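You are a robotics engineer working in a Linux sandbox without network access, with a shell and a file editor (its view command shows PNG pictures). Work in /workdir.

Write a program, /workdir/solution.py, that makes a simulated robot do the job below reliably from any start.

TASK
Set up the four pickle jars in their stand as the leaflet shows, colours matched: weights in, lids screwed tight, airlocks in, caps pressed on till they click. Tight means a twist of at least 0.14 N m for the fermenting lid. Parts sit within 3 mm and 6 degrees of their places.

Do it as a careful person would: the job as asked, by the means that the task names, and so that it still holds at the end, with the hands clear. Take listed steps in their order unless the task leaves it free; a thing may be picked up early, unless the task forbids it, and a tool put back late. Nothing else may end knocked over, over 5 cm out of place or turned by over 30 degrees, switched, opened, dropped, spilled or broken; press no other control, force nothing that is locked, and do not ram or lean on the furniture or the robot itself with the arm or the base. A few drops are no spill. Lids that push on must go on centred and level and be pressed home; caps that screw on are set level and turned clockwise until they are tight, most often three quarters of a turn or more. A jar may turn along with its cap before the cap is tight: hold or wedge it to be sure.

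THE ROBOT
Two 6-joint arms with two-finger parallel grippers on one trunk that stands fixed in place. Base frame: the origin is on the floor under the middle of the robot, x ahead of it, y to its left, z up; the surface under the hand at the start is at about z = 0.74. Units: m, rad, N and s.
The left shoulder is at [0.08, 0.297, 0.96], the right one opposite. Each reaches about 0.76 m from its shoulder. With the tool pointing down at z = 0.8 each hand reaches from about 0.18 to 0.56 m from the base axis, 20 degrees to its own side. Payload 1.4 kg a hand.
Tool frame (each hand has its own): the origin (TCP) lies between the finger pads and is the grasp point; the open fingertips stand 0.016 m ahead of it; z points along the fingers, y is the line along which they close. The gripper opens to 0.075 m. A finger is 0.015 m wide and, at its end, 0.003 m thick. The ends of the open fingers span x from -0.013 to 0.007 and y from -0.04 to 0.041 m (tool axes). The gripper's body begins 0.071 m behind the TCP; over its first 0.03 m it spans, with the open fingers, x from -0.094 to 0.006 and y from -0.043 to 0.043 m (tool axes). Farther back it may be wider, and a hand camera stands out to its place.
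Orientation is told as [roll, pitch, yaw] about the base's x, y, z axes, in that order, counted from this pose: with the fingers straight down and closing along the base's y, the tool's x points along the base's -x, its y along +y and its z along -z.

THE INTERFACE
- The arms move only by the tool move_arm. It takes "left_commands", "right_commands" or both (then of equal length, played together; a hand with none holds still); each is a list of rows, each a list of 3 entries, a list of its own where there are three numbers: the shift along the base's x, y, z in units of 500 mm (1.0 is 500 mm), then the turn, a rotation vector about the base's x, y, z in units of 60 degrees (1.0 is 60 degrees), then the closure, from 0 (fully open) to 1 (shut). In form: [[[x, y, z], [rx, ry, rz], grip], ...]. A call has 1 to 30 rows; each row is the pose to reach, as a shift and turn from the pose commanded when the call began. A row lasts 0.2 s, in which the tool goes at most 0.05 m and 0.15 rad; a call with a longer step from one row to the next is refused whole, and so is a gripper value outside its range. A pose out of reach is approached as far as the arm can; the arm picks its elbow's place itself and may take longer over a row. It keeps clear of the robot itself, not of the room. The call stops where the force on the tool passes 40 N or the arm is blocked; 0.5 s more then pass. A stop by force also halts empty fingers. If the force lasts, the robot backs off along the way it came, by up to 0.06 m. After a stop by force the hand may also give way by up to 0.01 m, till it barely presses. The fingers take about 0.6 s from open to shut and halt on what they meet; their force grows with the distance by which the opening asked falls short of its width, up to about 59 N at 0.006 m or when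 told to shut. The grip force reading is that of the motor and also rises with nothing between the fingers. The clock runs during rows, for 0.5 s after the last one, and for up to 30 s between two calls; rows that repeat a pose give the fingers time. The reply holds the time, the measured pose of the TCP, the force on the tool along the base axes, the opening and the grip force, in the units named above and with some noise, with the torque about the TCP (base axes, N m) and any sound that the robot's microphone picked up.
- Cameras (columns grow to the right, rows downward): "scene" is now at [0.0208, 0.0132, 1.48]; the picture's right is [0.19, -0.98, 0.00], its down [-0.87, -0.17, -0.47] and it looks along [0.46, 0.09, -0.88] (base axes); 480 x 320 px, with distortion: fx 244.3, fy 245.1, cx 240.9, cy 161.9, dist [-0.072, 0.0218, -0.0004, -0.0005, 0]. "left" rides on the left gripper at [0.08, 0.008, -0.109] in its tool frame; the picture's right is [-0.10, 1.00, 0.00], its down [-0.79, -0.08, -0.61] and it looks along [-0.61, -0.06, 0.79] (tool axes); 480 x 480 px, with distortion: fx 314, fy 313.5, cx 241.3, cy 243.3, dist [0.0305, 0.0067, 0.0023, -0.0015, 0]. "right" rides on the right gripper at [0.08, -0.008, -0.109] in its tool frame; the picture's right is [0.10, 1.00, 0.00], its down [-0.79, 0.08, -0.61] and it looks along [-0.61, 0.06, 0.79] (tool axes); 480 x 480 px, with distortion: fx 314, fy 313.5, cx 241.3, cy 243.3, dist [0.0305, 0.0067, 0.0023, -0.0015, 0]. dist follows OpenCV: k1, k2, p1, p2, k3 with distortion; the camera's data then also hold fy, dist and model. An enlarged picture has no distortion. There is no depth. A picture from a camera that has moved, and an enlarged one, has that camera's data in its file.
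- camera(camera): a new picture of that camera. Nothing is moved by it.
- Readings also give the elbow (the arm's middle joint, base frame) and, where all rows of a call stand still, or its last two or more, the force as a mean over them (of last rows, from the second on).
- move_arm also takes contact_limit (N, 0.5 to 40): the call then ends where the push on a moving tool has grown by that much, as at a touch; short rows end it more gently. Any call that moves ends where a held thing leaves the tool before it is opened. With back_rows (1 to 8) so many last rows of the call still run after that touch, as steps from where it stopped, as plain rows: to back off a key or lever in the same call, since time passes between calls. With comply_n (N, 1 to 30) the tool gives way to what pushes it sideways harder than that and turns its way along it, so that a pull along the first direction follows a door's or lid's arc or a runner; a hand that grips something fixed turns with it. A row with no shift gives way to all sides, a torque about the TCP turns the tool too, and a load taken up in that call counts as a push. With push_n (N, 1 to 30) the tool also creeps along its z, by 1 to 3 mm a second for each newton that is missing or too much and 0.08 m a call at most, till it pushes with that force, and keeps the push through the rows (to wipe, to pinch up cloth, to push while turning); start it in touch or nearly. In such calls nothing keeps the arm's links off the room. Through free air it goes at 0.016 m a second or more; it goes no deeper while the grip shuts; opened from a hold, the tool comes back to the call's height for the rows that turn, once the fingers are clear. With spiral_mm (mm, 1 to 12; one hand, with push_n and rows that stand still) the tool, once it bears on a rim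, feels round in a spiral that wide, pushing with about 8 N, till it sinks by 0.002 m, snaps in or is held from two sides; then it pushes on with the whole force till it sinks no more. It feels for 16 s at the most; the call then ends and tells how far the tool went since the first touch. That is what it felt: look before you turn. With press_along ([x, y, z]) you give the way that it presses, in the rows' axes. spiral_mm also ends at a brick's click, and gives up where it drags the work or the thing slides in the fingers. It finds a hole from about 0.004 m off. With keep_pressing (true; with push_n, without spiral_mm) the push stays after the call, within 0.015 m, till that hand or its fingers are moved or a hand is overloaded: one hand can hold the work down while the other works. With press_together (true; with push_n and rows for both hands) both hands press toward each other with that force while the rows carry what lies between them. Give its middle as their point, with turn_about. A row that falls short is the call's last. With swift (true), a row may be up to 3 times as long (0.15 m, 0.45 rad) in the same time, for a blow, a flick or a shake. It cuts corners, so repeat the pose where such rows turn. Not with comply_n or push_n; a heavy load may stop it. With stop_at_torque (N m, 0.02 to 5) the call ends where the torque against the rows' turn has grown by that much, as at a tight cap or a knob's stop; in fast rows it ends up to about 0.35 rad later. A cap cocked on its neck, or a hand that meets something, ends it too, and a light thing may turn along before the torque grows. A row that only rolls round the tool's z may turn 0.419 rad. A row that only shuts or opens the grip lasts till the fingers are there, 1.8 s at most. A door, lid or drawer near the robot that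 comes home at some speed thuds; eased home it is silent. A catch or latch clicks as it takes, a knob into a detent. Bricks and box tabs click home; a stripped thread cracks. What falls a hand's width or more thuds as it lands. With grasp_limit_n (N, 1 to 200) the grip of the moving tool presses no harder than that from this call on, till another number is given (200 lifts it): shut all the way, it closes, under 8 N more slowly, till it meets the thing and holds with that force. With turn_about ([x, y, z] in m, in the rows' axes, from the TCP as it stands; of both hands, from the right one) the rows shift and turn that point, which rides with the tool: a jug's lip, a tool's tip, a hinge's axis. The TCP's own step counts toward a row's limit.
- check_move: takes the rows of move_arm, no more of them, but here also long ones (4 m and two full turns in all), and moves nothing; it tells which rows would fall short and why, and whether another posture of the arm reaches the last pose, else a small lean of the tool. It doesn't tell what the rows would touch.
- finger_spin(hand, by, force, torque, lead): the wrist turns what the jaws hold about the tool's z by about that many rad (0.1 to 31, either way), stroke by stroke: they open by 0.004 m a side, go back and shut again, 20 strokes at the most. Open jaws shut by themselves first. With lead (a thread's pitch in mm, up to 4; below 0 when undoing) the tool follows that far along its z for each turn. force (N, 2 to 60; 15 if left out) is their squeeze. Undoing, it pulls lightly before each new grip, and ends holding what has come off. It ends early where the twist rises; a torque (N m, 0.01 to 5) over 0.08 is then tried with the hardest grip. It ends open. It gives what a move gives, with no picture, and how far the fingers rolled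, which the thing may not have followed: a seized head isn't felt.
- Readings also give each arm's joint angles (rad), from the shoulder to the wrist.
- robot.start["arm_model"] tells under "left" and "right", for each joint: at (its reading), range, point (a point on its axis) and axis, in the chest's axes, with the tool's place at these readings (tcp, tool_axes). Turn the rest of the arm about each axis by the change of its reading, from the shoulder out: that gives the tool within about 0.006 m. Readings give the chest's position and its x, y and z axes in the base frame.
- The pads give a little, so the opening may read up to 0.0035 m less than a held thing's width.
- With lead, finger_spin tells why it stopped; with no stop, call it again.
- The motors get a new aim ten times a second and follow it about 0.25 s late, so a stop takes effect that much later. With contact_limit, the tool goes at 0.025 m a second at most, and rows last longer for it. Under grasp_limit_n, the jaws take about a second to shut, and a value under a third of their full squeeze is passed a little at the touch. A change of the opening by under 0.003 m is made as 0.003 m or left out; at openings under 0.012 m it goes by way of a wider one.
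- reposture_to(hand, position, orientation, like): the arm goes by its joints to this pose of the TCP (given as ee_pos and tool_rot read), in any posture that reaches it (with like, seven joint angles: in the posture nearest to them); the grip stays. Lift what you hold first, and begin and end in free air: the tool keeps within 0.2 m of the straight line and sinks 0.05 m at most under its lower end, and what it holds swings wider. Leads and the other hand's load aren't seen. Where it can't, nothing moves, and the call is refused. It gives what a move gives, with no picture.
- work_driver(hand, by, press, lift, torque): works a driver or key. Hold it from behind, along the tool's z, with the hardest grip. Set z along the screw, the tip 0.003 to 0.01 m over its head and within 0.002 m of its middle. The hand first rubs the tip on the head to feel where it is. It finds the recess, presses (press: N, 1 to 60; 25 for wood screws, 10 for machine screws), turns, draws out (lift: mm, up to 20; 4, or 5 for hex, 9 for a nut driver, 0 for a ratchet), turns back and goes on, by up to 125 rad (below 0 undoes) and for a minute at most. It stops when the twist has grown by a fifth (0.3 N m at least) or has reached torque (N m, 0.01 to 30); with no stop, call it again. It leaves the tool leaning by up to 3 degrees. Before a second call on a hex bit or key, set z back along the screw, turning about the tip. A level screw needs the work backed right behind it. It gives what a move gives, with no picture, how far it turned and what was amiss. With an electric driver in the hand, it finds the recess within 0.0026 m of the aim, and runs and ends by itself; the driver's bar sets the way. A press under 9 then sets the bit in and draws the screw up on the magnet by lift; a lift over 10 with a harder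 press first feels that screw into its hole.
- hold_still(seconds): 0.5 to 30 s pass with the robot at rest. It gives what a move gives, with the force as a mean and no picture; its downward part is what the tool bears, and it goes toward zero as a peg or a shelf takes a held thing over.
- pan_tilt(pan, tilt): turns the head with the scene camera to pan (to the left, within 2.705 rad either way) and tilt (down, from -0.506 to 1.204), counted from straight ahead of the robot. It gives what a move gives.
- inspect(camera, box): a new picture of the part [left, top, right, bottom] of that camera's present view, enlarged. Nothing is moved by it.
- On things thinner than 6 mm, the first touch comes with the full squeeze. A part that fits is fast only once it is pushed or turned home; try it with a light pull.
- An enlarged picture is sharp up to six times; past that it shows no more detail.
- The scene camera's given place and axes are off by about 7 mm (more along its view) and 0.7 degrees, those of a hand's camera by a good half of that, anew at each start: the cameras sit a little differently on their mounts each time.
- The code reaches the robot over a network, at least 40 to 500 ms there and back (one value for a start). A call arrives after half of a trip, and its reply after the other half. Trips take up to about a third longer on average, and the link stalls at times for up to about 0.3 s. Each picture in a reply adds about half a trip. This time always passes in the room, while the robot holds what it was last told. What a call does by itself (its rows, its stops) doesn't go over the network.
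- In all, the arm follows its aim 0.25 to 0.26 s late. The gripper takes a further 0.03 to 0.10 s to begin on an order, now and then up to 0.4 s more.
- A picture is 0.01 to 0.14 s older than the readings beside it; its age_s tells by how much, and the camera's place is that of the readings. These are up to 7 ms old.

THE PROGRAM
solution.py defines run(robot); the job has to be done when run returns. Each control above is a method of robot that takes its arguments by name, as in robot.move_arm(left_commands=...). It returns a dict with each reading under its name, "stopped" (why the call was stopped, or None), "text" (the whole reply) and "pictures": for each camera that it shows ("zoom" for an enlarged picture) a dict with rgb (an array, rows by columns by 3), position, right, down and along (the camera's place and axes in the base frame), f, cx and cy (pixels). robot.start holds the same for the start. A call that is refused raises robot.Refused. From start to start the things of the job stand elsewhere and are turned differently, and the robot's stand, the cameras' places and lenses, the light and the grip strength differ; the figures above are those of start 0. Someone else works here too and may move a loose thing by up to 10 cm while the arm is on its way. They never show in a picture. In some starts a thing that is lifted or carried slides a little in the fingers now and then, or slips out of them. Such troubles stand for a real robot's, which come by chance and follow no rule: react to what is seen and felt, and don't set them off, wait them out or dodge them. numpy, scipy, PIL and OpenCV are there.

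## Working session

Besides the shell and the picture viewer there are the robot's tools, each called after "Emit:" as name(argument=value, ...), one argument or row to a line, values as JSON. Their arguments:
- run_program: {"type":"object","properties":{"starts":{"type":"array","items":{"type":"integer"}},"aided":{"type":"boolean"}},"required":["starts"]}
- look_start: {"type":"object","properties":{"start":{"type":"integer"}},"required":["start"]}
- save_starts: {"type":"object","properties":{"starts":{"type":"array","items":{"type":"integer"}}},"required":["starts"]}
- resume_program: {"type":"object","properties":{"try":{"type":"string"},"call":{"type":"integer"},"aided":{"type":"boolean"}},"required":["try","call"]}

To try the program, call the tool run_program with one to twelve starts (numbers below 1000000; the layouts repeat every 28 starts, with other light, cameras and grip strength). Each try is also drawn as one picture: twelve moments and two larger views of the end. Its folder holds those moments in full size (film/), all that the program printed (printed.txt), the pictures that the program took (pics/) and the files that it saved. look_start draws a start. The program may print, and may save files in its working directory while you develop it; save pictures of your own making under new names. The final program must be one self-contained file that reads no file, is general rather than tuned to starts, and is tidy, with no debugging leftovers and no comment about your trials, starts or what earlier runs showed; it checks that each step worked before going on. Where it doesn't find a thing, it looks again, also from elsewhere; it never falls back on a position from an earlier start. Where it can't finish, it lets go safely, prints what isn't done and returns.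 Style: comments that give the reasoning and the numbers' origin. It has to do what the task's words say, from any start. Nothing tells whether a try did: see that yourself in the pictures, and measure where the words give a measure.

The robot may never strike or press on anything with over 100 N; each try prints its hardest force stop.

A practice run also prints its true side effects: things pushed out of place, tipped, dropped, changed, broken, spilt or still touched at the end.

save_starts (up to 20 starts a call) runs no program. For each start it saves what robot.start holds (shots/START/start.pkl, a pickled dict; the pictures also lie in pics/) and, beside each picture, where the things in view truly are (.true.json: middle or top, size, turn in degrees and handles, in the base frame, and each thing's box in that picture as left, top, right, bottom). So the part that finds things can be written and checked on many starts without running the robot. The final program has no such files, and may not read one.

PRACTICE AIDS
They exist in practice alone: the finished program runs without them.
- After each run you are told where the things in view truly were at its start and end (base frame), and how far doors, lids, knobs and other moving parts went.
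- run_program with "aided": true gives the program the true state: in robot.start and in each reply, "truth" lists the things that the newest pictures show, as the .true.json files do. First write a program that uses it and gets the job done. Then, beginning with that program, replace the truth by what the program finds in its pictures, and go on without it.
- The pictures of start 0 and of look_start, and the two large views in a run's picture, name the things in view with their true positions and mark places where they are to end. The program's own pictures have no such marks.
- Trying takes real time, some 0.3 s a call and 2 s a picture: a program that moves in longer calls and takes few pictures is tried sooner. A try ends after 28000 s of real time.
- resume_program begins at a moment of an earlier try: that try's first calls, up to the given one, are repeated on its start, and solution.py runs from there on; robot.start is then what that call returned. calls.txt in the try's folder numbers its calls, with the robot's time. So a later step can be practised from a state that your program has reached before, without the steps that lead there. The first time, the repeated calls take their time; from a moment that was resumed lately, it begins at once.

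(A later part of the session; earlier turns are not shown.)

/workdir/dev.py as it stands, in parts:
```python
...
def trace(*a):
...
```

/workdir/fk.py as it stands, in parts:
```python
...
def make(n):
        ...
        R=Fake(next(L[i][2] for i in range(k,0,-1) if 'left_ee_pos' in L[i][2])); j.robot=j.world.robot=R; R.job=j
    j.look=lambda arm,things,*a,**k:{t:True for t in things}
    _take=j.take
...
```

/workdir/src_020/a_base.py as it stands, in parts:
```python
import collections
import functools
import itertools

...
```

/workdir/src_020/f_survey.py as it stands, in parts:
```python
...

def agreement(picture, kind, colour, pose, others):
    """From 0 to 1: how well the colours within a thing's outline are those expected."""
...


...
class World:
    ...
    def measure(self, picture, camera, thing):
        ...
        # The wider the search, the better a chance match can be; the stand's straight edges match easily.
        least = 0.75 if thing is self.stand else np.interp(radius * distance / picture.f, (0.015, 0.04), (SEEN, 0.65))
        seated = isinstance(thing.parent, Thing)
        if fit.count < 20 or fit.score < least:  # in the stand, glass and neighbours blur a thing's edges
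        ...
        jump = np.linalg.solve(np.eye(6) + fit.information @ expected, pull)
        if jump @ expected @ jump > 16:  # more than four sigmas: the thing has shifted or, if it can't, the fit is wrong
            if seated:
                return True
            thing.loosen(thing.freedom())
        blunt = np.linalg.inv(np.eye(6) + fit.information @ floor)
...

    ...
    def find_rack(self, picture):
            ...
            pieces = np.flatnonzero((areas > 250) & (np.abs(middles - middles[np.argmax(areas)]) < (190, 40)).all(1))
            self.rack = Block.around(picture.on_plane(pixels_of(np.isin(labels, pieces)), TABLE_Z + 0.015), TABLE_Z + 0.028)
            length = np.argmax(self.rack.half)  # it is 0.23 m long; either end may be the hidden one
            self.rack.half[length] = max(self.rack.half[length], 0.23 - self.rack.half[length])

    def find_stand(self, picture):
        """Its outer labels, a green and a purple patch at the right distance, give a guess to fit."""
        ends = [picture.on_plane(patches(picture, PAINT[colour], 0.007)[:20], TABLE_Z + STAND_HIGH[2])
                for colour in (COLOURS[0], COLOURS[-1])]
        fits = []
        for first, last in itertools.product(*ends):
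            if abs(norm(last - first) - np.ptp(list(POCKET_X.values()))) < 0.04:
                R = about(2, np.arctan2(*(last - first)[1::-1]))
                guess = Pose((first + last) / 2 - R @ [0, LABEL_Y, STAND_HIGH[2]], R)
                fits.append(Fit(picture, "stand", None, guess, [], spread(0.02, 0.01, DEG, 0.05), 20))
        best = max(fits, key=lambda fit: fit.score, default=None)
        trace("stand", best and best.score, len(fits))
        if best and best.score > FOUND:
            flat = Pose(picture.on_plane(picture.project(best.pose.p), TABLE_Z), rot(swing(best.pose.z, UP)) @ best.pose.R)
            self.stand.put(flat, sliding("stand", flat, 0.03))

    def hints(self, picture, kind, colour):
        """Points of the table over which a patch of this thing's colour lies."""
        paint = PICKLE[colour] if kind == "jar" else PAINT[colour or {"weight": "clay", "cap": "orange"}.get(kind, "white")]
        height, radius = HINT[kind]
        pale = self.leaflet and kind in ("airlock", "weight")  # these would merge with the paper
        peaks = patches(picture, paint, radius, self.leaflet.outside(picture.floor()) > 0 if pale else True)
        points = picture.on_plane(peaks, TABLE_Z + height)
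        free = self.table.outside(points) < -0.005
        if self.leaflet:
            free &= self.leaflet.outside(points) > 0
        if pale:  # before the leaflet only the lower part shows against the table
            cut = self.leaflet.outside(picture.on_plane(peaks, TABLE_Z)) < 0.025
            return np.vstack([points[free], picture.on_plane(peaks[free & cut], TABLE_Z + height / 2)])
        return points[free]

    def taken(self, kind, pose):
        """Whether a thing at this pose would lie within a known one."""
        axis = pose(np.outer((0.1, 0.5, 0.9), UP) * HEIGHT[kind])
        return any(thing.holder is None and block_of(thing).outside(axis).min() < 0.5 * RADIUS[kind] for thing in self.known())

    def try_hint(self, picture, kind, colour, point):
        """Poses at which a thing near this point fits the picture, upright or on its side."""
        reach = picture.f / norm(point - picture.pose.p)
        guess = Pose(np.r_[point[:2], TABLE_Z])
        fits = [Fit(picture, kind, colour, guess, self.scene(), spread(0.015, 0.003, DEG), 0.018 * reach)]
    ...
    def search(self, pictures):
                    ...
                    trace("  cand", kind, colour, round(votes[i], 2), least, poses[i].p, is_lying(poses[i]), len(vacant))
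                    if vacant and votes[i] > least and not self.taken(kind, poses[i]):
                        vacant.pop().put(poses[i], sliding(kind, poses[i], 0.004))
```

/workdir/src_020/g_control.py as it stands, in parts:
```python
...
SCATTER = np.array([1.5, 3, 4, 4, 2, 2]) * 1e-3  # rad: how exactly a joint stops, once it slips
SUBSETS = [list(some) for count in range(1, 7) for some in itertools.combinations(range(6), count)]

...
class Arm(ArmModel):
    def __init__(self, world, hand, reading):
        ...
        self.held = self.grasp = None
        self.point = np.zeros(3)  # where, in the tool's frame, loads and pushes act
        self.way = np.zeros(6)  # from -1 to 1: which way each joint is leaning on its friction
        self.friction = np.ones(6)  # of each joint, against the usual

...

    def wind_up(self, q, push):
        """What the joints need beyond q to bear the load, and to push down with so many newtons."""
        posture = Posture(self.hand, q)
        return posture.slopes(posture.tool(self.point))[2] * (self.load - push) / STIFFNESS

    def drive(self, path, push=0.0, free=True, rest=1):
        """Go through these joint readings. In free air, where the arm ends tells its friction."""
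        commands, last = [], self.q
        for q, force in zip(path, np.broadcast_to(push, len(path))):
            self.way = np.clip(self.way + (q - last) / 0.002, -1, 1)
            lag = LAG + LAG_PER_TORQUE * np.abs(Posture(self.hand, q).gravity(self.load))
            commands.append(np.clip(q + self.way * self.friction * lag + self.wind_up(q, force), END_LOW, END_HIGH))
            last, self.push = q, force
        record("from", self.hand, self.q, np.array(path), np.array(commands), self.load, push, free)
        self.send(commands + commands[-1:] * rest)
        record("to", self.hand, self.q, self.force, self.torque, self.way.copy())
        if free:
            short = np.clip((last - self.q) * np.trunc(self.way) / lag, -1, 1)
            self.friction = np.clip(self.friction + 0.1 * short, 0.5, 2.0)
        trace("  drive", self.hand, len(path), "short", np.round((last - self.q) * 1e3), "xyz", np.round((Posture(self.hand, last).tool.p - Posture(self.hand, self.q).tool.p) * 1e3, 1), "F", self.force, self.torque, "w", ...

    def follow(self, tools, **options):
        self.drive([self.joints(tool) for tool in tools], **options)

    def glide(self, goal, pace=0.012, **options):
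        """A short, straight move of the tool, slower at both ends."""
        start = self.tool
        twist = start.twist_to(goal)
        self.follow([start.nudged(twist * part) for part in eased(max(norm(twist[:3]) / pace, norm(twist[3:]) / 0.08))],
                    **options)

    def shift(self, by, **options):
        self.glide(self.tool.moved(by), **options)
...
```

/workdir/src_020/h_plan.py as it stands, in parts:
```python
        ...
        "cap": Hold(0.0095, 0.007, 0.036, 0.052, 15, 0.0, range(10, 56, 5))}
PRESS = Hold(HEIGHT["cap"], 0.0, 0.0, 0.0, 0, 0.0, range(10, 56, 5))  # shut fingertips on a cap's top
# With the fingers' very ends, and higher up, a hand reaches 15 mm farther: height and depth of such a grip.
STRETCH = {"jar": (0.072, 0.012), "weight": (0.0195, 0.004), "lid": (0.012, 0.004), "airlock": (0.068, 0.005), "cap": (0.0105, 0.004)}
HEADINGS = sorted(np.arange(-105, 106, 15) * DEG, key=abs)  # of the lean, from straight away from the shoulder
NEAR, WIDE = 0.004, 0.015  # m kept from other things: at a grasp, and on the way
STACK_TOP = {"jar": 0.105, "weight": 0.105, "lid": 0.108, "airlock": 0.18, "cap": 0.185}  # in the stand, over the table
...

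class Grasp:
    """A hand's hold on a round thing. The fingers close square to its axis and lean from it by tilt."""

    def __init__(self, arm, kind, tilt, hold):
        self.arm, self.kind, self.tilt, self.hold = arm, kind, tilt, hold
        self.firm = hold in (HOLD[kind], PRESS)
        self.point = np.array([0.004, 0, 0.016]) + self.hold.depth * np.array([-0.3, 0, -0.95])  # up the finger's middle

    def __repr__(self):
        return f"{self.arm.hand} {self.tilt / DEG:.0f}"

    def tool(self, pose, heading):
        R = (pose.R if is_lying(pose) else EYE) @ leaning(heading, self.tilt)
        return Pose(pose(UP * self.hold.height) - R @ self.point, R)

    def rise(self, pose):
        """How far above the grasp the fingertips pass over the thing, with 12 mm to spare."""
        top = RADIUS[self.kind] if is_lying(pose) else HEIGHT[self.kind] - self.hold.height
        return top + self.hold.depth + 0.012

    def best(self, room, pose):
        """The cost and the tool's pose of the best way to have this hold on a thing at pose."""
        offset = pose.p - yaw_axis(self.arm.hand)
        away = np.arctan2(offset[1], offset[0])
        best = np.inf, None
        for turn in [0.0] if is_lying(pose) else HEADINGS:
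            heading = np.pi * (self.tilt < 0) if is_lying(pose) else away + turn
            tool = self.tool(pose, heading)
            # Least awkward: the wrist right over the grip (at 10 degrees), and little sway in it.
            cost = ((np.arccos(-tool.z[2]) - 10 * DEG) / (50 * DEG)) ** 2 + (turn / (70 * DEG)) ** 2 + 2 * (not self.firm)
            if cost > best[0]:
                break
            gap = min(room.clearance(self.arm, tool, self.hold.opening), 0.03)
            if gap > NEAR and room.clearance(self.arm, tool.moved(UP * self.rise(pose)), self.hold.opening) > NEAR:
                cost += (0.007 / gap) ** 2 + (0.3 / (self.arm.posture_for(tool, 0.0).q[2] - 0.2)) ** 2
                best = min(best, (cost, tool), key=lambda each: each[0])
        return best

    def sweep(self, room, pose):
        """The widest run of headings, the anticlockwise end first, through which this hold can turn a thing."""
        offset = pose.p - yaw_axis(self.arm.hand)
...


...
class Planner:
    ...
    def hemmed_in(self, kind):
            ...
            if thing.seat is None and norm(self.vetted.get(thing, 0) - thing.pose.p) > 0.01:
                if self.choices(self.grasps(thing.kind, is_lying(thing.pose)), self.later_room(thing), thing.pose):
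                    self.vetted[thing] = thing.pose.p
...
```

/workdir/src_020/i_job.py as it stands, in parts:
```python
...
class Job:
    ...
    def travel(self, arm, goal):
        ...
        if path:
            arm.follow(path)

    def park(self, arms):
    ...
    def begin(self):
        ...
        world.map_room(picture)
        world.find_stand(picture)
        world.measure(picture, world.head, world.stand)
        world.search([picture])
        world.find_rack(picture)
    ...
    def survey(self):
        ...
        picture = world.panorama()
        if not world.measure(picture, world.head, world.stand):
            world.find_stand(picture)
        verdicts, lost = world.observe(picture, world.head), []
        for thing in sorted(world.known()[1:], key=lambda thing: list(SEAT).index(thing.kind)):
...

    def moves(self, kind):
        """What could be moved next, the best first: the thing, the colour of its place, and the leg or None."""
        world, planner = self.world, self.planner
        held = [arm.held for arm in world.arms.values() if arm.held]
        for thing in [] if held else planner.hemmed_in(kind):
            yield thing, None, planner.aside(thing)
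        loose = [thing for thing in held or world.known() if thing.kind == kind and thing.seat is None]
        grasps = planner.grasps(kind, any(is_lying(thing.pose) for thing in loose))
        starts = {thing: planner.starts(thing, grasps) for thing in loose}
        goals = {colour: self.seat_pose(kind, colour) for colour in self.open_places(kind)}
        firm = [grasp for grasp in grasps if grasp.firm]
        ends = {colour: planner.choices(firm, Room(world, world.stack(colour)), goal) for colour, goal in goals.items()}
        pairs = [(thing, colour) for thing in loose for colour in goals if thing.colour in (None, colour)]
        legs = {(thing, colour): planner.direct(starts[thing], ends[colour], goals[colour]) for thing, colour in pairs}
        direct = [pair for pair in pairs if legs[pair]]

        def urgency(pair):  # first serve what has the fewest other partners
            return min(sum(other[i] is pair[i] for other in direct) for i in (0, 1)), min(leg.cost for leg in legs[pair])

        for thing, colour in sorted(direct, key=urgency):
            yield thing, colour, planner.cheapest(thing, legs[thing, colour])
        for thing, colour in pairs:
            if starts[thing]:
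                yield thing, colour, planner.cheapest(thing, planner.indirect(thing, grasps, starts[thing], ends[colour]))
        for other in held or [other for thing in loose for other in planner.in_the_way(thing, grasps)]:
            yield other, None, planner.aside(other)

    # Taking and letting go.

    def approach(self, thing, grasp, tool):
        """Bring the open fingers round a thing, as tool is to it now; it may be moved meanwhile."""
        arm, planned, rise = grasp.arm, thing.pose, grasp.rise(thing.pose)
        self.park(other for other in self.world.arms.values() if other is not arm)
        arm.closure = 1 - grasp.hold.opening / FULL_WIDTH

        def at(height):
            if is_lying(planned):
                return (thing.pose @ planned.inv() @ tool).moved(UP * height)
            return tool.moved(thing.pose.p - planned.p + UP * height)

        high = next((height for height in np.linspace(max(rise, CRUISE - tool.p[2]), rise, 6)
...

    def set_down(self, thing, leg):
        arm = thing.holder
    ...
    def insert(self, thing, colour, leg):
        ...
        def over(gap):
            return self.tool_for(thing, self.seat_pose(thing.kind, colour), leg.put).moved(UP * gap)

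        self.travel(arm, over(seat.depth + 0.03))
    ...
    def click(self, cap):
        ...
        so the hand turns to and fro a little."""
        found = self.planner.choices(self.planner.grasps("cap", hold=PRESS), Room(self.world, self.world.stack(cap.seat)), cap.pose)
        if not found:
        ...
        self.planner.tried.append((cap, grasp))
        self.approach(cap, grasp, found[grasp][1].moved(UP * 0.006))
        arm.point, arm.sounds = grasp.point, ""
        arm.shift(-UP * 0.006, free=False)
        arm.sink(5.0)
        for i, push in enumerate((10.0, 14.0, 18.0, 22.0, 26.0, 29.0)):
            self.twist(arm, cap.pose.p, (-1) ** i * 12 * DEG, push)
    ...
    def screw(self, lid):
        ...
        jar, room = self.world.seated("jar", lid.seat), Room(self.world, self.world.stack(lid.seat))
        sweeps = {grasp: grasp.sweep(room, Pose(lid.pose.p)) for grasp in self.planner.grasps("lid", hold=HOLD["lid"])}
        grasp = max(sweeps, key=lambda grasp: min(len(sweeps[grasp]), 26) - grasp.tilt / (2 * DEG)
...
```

```bash
cd /workdir; grep -n "airlock" -A3 src/b_shapes.py | head -20; cat ed.py; cat xf.py; cat mk.py
```

```text
16:HEIGHT = {"jar": 0.095, "weight": 0.023, "lid": 0.026, "airlock": 0.074, "cap": 0.013}
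17:RADIUS = {"jar": 0.028, "weight": 0.0215, "lid": 0.030, "airlock": 0.015, "cap": 0.018}
18-
19-STAND_LOW, STAND_HIGH = np.array([-0.185, -0.056, 0.003]), np.array([0.185, 0.042, 0.0261])
20-POCKET_X = dict(zip(COLOURS, (-0.135, -0.045, 0.045, 0.135)))
--
44:    white = np.array(PAINT["white"], float)  # an airlock: stem, inner bell, blue ring, clear shell
45-    return [(0.0044, 0.0044, 0.0004, 0.0116, 0.65 * white, 0.65 * white, 1),
46-            (0.0095, 0.0095, 0.032, 0.060, 0.85 * white, white, 1),
47-            (0.015, 0.015, 0.0444, 0.0457, np.array(PAINT["ring"], float), None, 1),
"""ed.py: replace a whole def/class-method by name. usage: from ed import *; sub(file, old, new); redef(file, new_source)"""
import re
def sub(f,a,b,n=1):
    f='/workdir/src/'+f; s=open(f).read()
    assert s.count(a)>=1,('missing',a[:60]); assert n!=1 or s.count(a)==1,('ambiguous',a[:60])
    open(f,'w').write(s.replace(a,b))
def redef(f,src,after=None):
    """replace each def in src (same indentation) or insert it after def `after`"""
    p='/workdir/src/'+f; s=open(p).read()
    src=src.strip('\n'); ind=re.match(r' *',src).group()
    for part in re.split(r'\n+(?=%s(?:def|class) )'%ind,src):
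        name=re.match(r' *(?:def|class) (\w+)',part).group(1)
        def span(n):
            ms=list(re.finditer(r'^%s(?:def|class) %s\b.*\n(?:(?:%s +.*)?\n)*'%(ind,n,ind),s,re.M))
            assert len(ms)<=1,('ambiguous',n)
            return (ms[0].start(),ms[0].start()+len(ms[0].group().rstrip('\n'))) if ms else None
        m=span(name)
        if m: s=s[:m[0]]+part+s[m[1]:]
        else:
            m=span(after); assert m,('no place for',name); s=s[:m[1]]+('\n\n' if ind else '\n\n\n')+part+s[m[1]:]
        after=name
    open(p,'w').write(s)
def undef(f,name,ind='    '):
    p='/workdir/src/'+f; s=open(p).read()
    s,n=re.subn(r'^%s(?:def|class) %s\b.*\n(?:(?:%s +.*)?\n)*'%(ind,name,ind),'',s,flags=re.M); assert n==1
    open(p,'w').write(s)
def main(robot): run_job(robot)
"""mk.py final | mk.py exp.py [run call]  (exp.py defines main(robot); with run+call, STATE holds the snapshot)"""
import sys,glob,re,pickle,base64
s=''.join(open(f).read() for f in sorted(glob.glob('/workdir/src/*.py')))
if sys.argv[1]=='final':
    s=re.sub(r'^ *(trace|snapshot|check|record)\(.*\n','',s,flags=re.M)
else:
    s=s.replace('\ndef run(robot):','\ndef run_job(robot):')+open('dev.py').read()+open(sys.argv[1]).read(); n=0
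    if len(sys.argv)>2:
        n=int(sys.argv[3]); s+='\nSTATE=%r\n'%base64.b64encode(pickle.load(open(f'runs/{sys.argv[2]}/states.pkl','rb'))[n]).decode()
    s+=f'\ndef run(robot): harness(robot,main,{n})\n'
compile(s,'solution.py','exec'); open('/workdir/solution.py','w').write(s)
```

```bash
cd /workdir; sed -n 48,50p src/b_shapes.py; cat > e1.py <<'E'
from ed import *
# ---- survey
f='f_survey.py'
sub(f,'''        least = 0.75 if thing is self.stand else np.interp(radius * distance / picture.f, (0.015, 0.04), (SEEN, 0.65))
''','''        least = np.interp(radius * distance / picture.f, (0.015, 0.04), (0.62, 0.75) if thing is self.stand else (SEEN, 0.65))
''')
sub(f,'''        if jump @ expected @ jump > 16:  # more than four sigmas: the thing has shifted or, if it can't, the fit is wrong
            if seated:
                return True
''','''        if jump @ expected @ jump > 16:  # more than four sigmas: the thing has shifted, or the fit is wrong
            if seated or (thing.holder and camera is self.head):  # the head sees little of what a hand holds
                return True
''')
sub(f,'''            self.rack = Block.around(picture.on_plane(pixels_of(np.isin(labels, pieces)), TABLE_Z + 0.015), TABLE_Z + 0.028)
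            length = np.argmax(self.rack.half)  # it is 0.23 m long; either end may be the hidden one
            self.rack.half[length] = max(self.rack.half[length], 0.23 - self.rack.half[length])
''','''            # It measures 0.23 by 0.044 by 0.018 m. Its top and its front show; either end may be hidden.
            self.rack = Block.around(picture.on_plane(pixels_of(np.isin(labels, pieces)), TABLE_Z + 0.009), TABLE_Z + 0.018)
            length = np.argmax(self.rack.half)
            self.rack.half[length] = max(self.rack.half[length], 0.23 - self.rack.half[length])
            self.rack.half[1 - length] = max(0.022, self.rack.half[1 - length] - 0.007)
''')
redef(f,'''
    def find_stand(self, picture):
        """Its outer labels, a green and a purple patch at the right distance, give a guess to fit."""
        ends = [picture.on_plane(patches(picture, PAINT[colour], 0.007)[:20], TABLE_Z + STAND_HIGH[2])
                for colour in (COLOURS[0], COLOURS[-1])]
        guesses = [stand.pose for stand in self.known("stand")]
        for first, last in itertools.product(*ends):
            if abs(norm(last - first) - np.ptp(list(POCKET_X.values()))) < 0.04:
                R = about(2, np.arctan2(*(last - first)[1::-1]))
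                guesses.append(Pose((first + last) / 2 - R @ [0, LABEL_Y, STAND_HIGH[2]], R))
        fits = [Fit(picture, "stand", None, guess, [], spread(0.02, 0.01, DEG, 0.05), 20) for guess in guesses]
        best = max(fits, key=lambda fit: fit.score, default=None)
        trace("stand", best and best.score, len(fits))
        if best and best.score > FOUND:
            flat = Pose(picture.on_plane(picture.project(best.pose.p), TABLE_Z), rot(swing(best.pose.z, UP)) @ best.pose.R)
            if self.stand.local is None or norm(self.stand.pose.twist_to(flat) * [1, 1, 0, 0, 0, 0.2]) > 0.012:
                self.stand.put(flat, sliding("stand", flat, 0.01))
            self.measure(picture, self.head, self.stand)

    def vote(self, pictures, kind, colour, pose, others):
        """How well edges and colours bear a pose out, over all pictures that show it apart from its like."""
        total, weights = 0.0, 0.1
        for picture in pictures:
            if any(covers(picture, kind, other, pose) for like, own, other in others if (like, own) == (kind, colour)):
                continue
            radius = 0.005 * picture.f / norm(pose.p - picture.pose.p)
            fit = Fit(picture, kind, colour, pose, others, spread(0.002, 0.001, 0.5 * DEG), radius)
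            weight = min(1.0, fit.count / 100)
            if weight:
                total += weight * np.sqrt(fit.score * agreement(picture, kind, colour, fit.pose, others))
                weights += weight
        return total / weights - 0.05 * is_lying(pose)

    def review(self, pictures):
        """Give up loose things that these pictures, taken together, don't bear out."""
        for thing in sorted(self.known()[1:], key=lambda thing: not is_lying(thing.pose)):
            vote = self.vote(pictures, thing.kind, thing.colour, thing.pose, self.scene(thing))
            trace("  review", thing, thing.pose.p, round(vote, 2))
            if thing.seat is None and vote < KEPT:
                thing.forget()
''')
sub(f,'''                    if vacant and votes[i] > least and not self.taken(kind, poses[i]):
''','''                    if (vacant and votes[i] > least and not self.taken(kind, poses[i])
                            and self.vote(pictures, kind, colour, poses[i], self.scene()) > least):
''')
redef(f,'''
def covers(picture, kind, pose, other):
    """Whether most of a thing at the other pose would show within the outline of one at this pose."""
    outlines = [cv2.convexHull(picture.project(each(envelope(kind))).astype(np.float32)) for each in (pose, other)]
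    return cv2.intersectConvexConvex(*outlines)[0] > 0.6 * cv2.contourArea(outlines[1])
''',after='agreement')
# ---- control
f='g_control.py'
sub(f,'''        self.point = np.zeros(3)  # where, in the tool's frame, loads and pushes act
''','''        self.point = np.zeros(3)  # where, in the tool's frame, loads and pushes act
        self.slant = 0.0  # how far a push may lean away from the wrist: newtons outward for each one down
''')
redef(f,'''
    def wind_up(self, q, push):
        """What the joints need beyond q to bear the load, and to push down with so many newtons."""
        posture = Posture(self.hand, q)
        point = posture.tool(self.point)
        lever = point - posture.points[3]
        outward = unit(lever * [1, 1, 0]) * min(self.slant, norm(lever[:2]) / max(-lever[2], 0.01))
        return (self.load * UP + push * (outward - UP)) @ posture.slopes(point)[:3] / STIFFNESS

    def most_push(self):
        """Beyond this push the command lies so far off the tool that the arm counts as blocked."""
        stray = Posture(self.hand, self.q + self.wind_up(self.q, 20.0)).tool.p - Posture(self.hand, self.q).tool.p
        return 20.0 * MOST_STRAY / norm(stray)

    def follow(self, tools, **options):
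        self.drive([self.joints(tool) for tool in tools], **options)

    def paced(self, tools, most):
        """Near full stretch a short step of the tool is a long one of the elbow, and the joints lag unevenly.
        So poses are put in between where shoulder or elbow would turn by over most (rad) in a row."""
        steps = []
        for a, b in zip([self.tool] + tools, tools):
            count = 1 + int(min(5, np.abs(self.joints(b) - self.joints(a))[1:3].max() / most))
            steps += [a.nudged(a.twist_to(b) * (i + 1) / count) for i in range(count)]
        return steps

    def glide(self, goal, pace=0.012, **options):
        """A short, straight move of the tool, slower at both ends."""
        twist = self.tool.twist_to(goal)
        parts = eased(max(norm(twist[:3]) / pace, norm(twist[3:]) / 0.08))
        self.follow(self.paced([self.tool.nudged(twist * part) for part in parts], 5 * pace), **options)
''',after='wind_up')
sub(f,'''SUBSETS =''','''MOST_STRAY = 0.13  # m between command and tool; the robot calls the arm blocked from about 0.15
SUBSETS =''')
# ---- plan
f='h_plan.py'
sub(f,'''PRESS = Hold(HEIGHT["cap"], 0.0, 0.0, 0.0, 0, 0.0, range(10, 56, 5))  # shut fingertips on a cap's top
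# With the fingers' very ends, and higher up, a hand reaches 15 mm farther: height and depth of such a grip.
STRETCH = {"jar": (0.072, 0.012), "weight": (0.0195, 0.004), "lid": (0.012, 0.004), "airlock": (0.068, 0.005), "cap": (0.0105, 0.004)}
''','''# The shut fingertips on a flat thing's top.
TOUCH = {kind: Hold(HEIGHT[kind], 0.0, 0.0, 0.0, 0, 0.0, range(10, 56, 5)) for kind in ("weight", "lid", "cap")}
# With the fingers' very ends, and higher up, a hand reaches farther: heights and depths of such grips.
STRETCH = {"jar": [(0.072, 0.012)], "weight": [(0.0195, 0.004)], "lid": [(0.012, 0.004)],
           "airlock": [(0.068, 0.005), (0.07, 0.0)], "cap": [(0.0105, 0.004)]}
''')
redef(f,'''
class Grasp:
    """A hand's hold on a round thing. The fingers close square to its axis and lean from it by tilt.
    Only a firm hold is good for fitting; the others just bring a thing to a better place."""

    def __init__(self, arm, kind, tilt, hold, firm=True, roll=0.0):
        self.arm, self.kind, self.tilt, self.hold, self.firm = arm, kind, tilt, hold, firm
        self.point = np.array([0.004, 0, 0.016]) + hold.depth * np.array([-0.3, 0, -0.95])  # up the finger's middle
        R = leaning(0.0, tilt) @ about(2, roll)
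        self.hand = Pose(UP * hold.height - R @ self.point, R)  # the tool in the thing's frame, at heading 0

    def __repr__(self):
        return f"{self.arm.hand} {self.tilt / DEG:.0f}"

    def as_held(self):
        """The same hold, as the thing truly sits in the fingers."""
        held, hand = copy.copy(self), self.arm.held.local.inv()
        held.hand = Pose(R=about(2, np.arctan2(*hand.R[:2, 1]))) @ hand
        return held

    def tool(self, pose, heading):
        return Pose(pose.p, (pose.R if is_lying(pose) else EYE) @ about(2, heading)) @ self.hand

    def rise(self, pose):
        """How far above the grasp the fingertips pass over the thing, with 12 mm to spare."""
        top = RADIUS[self.kind] if is_lying(pose) else HEIGHT[self.kind] - self.hold.height
        return top + self.hold.depth + 0.012

    def best(self, room, pose):
        """The cost and the tool's pose of the best way to have this hold on a thing at pose."""
        offset = pose.p - yaw_axis(self.arm.hand)
        away = np.pi * (self.tilt < 0) if is_lying(pose) else np.arctan2(offset[1], offset[0])
        best, slack = (np.inf, None), 0.0 if self.firm else 0.03
        for turn in SIDEWAYS if is_lying(pose) else HEADINGS:
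            tool = self.tool(pose, away + turn)
            # Least awkward: the wrist right over the grip (at 10 degrees), and little sway in it.
            cost = ((np.arccos(-tool.z[2]) - 10 * DEG) / (50 * DEG)) ** 2 + (turn / (70 * DEG)) ** 2
            cost += 0 if self.firm else 3 - 200 * min(self.hold.depth, 0.005)
            if cost > best[0] or tool(fingers(self.hold.opening))[:, 2].min() < TABLE_Z - 0.001:
                continue
            gap = min(room.clearance(self.arm, tool, self.hold.opening, slack=slack), 0.03)
            if gap > NEAR and room.clearance(self.arm, tool.moved(UP * self.rise(pose)), self.hold.opening, slack=slack) > NEAR:
                cost += (0.007 / gap) ** 2 + min(4.0, (0.4 / (self.arm.posture_for(tool, slack).q[2] - 0.2)) ** 2)
                best = min(best, (cost, tool), key=lambda each: each[0])
        return best

    def sweep(self, room, pose):
        """The widest run of headings, the anticlockwise end first, through which this hold can turn a thing."""
        offset = pose.p - yaw_axis(self.arm.hand)
        headings = np.arctan2(offset[1], offset[0]) + np.arange(90, -91, -5) * DEG
        free = [room.clearance(self.arm, tool, self.hold.opening, slack=-0.1) > 0.008
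                and self.arm.posture_for(tool.moved(UP * (self.rise(pose) + 0.01)), 0.0) is not None
                for tool in (self.tool(pose, heading) for heading in headings)]
        runs = [[heading for heading, _ in run] for ok, run in itertools.groupby(zip(headings, free), lambda each: each[1]) if ok]
        return max(runs, key=len, default=[])
''')
sub(f,'''NEAR, WIDE =''','''SIDEWAYS = np.array([0, 10, -10, 20, -20]) * DEG  # about the axis of a thing that lies on its side
NEAR, WIDE =''')
redef(f,'''
    def grasps(self, kind, hold=None, **options):
        hold = hold or HOLD[kind]
        return [Grasp(arm, kind, tilt * DEG, hold, **options) for arm in self.world.arms.values() for tilt in hold.tilts]

    def all_grasps(self, thing):
        """The usual holds on a thing, those at full stretch, and any others that its state calls for."""
        kind, usual = thing.kind, HOLD[thing.kind]
        grasps = self.grasps(kind)
        for height, depth in STRETCH[kind]:
            tilts = usual.tilts[-1] + np.array([-5, -2.5, 0, 1.5])
            grasps += self.grasps(kind, usual._replace(height=height, depth=depth, tilts=tuple(tilts)), firm=False)
        if is_lying(thing.pose):  # it is gripped from above, so the lean from its axis is near a right angle
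            tilts = tuple(side * tilt for side in (1, -1) for tilt in range(30, 151, 15))
            for height in (usual.height, 0.55 * HEIGHT[kind]):
                grasps += self.grasps(kind, usual._replace(height=height, depth=0.007, tilts=tilts), firm=False)
        if thing.holder:
            thing.holder.grasp = thing.holder.grasp.as_held()
            grasps.append(thing.holder.grasp)
        return grasps

    def starts(self, thing, grasps):
        """The ways to take a thing, or the one in which it is held."""
        if thing.holder:
            return {thing.holder.grasp: (0.0, thing.holder.tool)}
        found = self.choices(grasps, Room(self.world, [thing]), thing.pose)
        return {grasp: (cost + 0.5 * self.distrust(thing, grasp), tool) for grasp, (cost, tool) in found.items()}

    def in_the_way(self, thing):
        """Loose neighbours without which a thing could be taken."""
        grasps = self.all_grasps(thing)
        return [other for other in self.world.known()[1:] if other is not thing and other.seat is None
                and norm(other.middle - thing.middle) < 0.25 and self.choices(grasps, Room(self.world, [thing, other]), thing.pose)]

    def rake(self, thing):
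        """A flat thing that can't be gripped is drawn, under the shut fingertips, to where it can be.
        With the camera rolled aside they reach 35 mm farther than a grip."""
        if thing.kind not in TOUCH or thing.holder or is_lying(thing.pose):
            return None
        room, grasps, legs = Room(self.world, [thing]), self.grasps(thing.kind), []
        tips = [grasp for roll in (-90, 0, 90) for grasp in self.grasps(thing.kind, TOUCH[thing.kind], roll=roll * DEG)]
        starts = self.starts(thing, tips)
        for heading in np.arange(90, 271, 30) * DEG:
            shifts = np.outer(np.arange(0.01, 0.13, 0.01), about(2, heading)[:, 0])
            shifts = list(itertools.takewhile(lambda shift: room.distances(thing.pose.p + shift[None]) > RADIUS[thing.kind] + NEAR, shifts))
            # It is drawn 10 mm farther than it has to be, since it may slip.
            enough = next((i + 2 for i, shift in enumerate(shifts[:-1]) if self.choices(grasps, room, thing.pose.moved(shift))), 0)
            for grasp, (cost, tool) in starts.items() if enough else []:
                if all(room.clearance(grasp.arm, tool.moved(shift), 0.0) > NEAR for shift in shifts[:enough]):
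                    shift = shifts[enough - 1]
                    legs.append(Leg(cost + 20 * norm(shift), grasp, tool, tool.moved(shift), thing.pose.moved(shift), False))
        return min(legs, key=lambda leg: leg.cost, default=None)
''',after='grasps')
sub(f,'''self.grasps(thing.kind, is_lying(thing.pose))''','''self.all_grasps(thing)''',2)
sub('a_base.py','import collections\n','import collections\nimport copy\n')
# ---- job
f='i_job.py'
sub(f,'''            arm.follow(path)
''','''            arm.follow(arm.paced(path, 0.15))
''')
sub(f,'''        if not world.measure(picture, world.head, world.stand):
            world.find_stand(picture)
''','''        world.find_stand(picture)
''')
sub(f,'''        world.find_stand(picture)
        world.measure(picture, world.head, world.stand)
''','''        world.find_stand(picture)
''')
redef(f,'''
    def moves(self, kind):
        """What could be moved next, the best first: the thing, the colour of its place, and the leg or None."""
        world, planner = self.world, self.planner
        held = [arm.held for arm in world.arms.values() if arm.held]
        for thing in [] if held else planner.hemmed_in(kind):
            yield thing, None, planner.aside(thing) or planner.rake(thing)
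        for thing in held:  # after two mishaps in one grip, a fresh grip is the better way on
            if planner.distrust(thing, thing.holder.grasp) > 1:
                yield thing, None, planner.aside(thing)
        loose = [thing for thing in held or world.known() if thing.kind == kind and thing.seat is None]
        goals = {colour: self.seat_pose(kind, colour) for colour in self.open_places(kind)}
        rooms = {colour: Room(world, world.stack(colour)) for colour in goals}
        grasps = {thing: planner.all_grasps(thing) for thing in loose}
        starts = {thing: planner.starts(thing, grasps[thing]) for thing in loose}
        pairs = [(thing, colour) for thing in loose for colour in goals if thing.colour in (None, colour) and starts[thing]]

        def ends(among, colour):
            return planner.choices([grasp for grasp in among if grasp.firm], rooms[colour], goals[colour])

        legs = {(thing, colour): planner.direct(starts[thing], ends(starts[thing], colour), goals[colour]) for thing, colour in pairs}
        direct = [pair for pair in pairs if legs[pair]]

        def urgency(pair):  # first serve what has the fewest other partners
            return min(sum(other[i] is pair[i] for other in direct) for i in (0, 1)), min(leg.cost for leg in legs[pair])

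        for thing, colour in sorted(direct, key=urgency):
            yield thing, colour, planner.cheapest(thing, legs[thing, colour])
        for thing, colour in pairs:
            yield thing, colour, planner.cheapest(thing, planner.indirect(thing, grasps[thing], starts[thing], ends(grasps[thing], colour)))
        for other in held or [other for thing in loose for other in planner.in_the_way(thing)]:
            yield other, None, planner.aside(other)
        for thing in loose:
            yield thing, None, planner.rake(thing)

    def touch(self, thing, grasp, tool):
        """Set the shut fingertips on a thing's top."""
        arm = grasp.arm
        self.approach(thing, grasp, tool.moved(UP * 0.006))
        arm.point, arm.sounds = grasp.point, ""
        arm.shift(-UP * 0.006, free=False)
        arm.sink(5.0)

    def rake(self, thing, leg):
        arm, shift = leg.grasp.arm, leg.put.p - leg.pick.p
        self.touch(thing, leg.grasp, leg.pick)
        arm.glide(arm.tool.moved(shift), 0.006, push=5.0, free=False)
        arm.press(0.0)
        thing.put(thing.pose.moved(shift), sliding(thing.kind, thing.pose, 0.008))
        self.withdraw(thing, leg.grasp)

    def sight(self, thing, colour, zoom):
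        """Measure the held thing against what it goes into."""
        below, stand = self.world.seated(SEAT[thing.kind].on, colour), self.world.stand
        verdicts = self.look(thing.holder, list(dict.fromkeys([stand, below, thing])), zoom)
        if verdicts.get(thing) is False or abs(thing.holder.width - HOLD[thing.kind].width) > 0.005:
            raise Mishap(f"the {thing} is not seen in the hand")
        if not verdicts.get(below) and not verdicts.get(stand):
            raise Mishap(f"the {below} is not where it was")
''',after='set_down')
sub(f,'''            return self.tool_for(thing, self.seat_pose(thing.kind, colour), leg.put).moved(UP * gap)
''','''            tool = self.tool_for(thing, self.seat_pose(thing.kind, colour), leg.put).moved(UP * gap)
            if arm.posture_for(tool, 0.08) is None:
                raise Mishap(f"the {thing} sits too far askew in the fingers")
            return tool
''')
sub(f,'''self.planner.grasps("cap", hold=PRESS)''','''self.planner.grasps("cap", TOUCH["cap"])''')
sub(f,'''self.planner.grasps("lid", hold=HOLD["lid"])''','''self.planner.grasps("lid")''')
sub(f,'''        self.approach(cap, grasp, found[grasp][1].moved(UP * 0.006))
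        arm.point, arm.sounds = grasp.point, ""
        arm.shift(-UP * 0.006, free=False)
        arm.sink(5.0)
''','''        self.touch(cap, grasp, found[grasp][1])
''')
sub(f,'''        self.planner.tried.append((thing, leg.grasp))
        if not arm.held:''','''        self.planner.tried.append((thing, leg.grasp))
        if leg.grasp.hold in TOUCH.values():
            return self.rake(thing, leg)
        if not arm.held:''')
E
python3 e1.py; sed -i 's/def sd(t,l): out\[-1\]+=.\*.; return _sd(t,l)/def sd(t,l): out[-1]+="*"; return _sd(t,l)\n    _rk=j.rake\n    def rk(t,l): _rk(t,l); out[-1]+=f"~{norm(l.put.p-l.pick.p):.2f}"\n    j.rake=rk/' fk.py
python3 - <<'E'
import re
s=open('/workdir/fk.py').read()
s=s.replace("    j.look=lambda","    for a in j.world.arms.values(): a.slant=0.0\n    if j.world.rack and j.world.rack.top>0.765: j.world.rack.top=0.758; k=np.argmin(j.world.rack.half); j.world.rack.half[k]=0.022; j.world.rack.middle[0]+=0.004\n    j.look=lambda")
open('/workdir/fk.py','w').write(s)
E
time python3 fk.py 020_start4 020_start8 020_start23 020_start21 2>&1 | cut -c1-600
```

```text
            (0.009, 0.0149, 0.0116, 0.0234, 0.9 * white, None, 0.35),
            (0.0149, 0.0148, 0.0234, 0.0736, 0.9 * white, white, 0.35)]

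020_start4 jL20 jR20 jR50 jL50 wL15 wL20 wL25 wL30 lR15 sR10 lR25 sR20 lR35 sL15 lR45 sL10 aL20 aL35 aL76* aR20 !! no airlock is found that can be brought to its place [array([0.888, 0.474])] cR20 sR20 cR40 sL25 cR50 !! the cap sits too far askew in the fingers [array([ 0.658, -0.23 ]), array([ 0.525, -0.44 ])] | 329 2600 34s
020_start8 jL20 jL20 jL40 jR40 wL15 wL20 wL25 wL52* wR20 lL25 sL20 lR25 sR10 lL30 sR25 lL45 sL10 aL20 aL25 aL35 aL40 cR20 sR25 cR30 sR35 cR40 sL30 cR50 sL25 | 391 3124 36s
020_start23 jR20 jL30 jL50 jL50 wR15 wL20 wL25 wL45 lR20 sR10 lL25 sL15 lR30 sL25 lL35 sR20 aL20 aL30 aL40 aL120* aR60 cR20 sR25 cR25 sR30 cR35 sL35 cR45 sL25 | 391 3110 42s
020_start21 jR20 jL30 jR30 jL40 wL15 wL20 wR15 wL25 lL20 sL10 lR20 sR10 lR25 sR10 lL40 sL10 aR15 aL15 aL40 aL120* aR60 cR15 sR20 cR20 sR25 cR30 sL25 cR40 sL20 | 390 3121 42s
real	0m42.908s
user	1m24.500s
sys	0m0.191s
```

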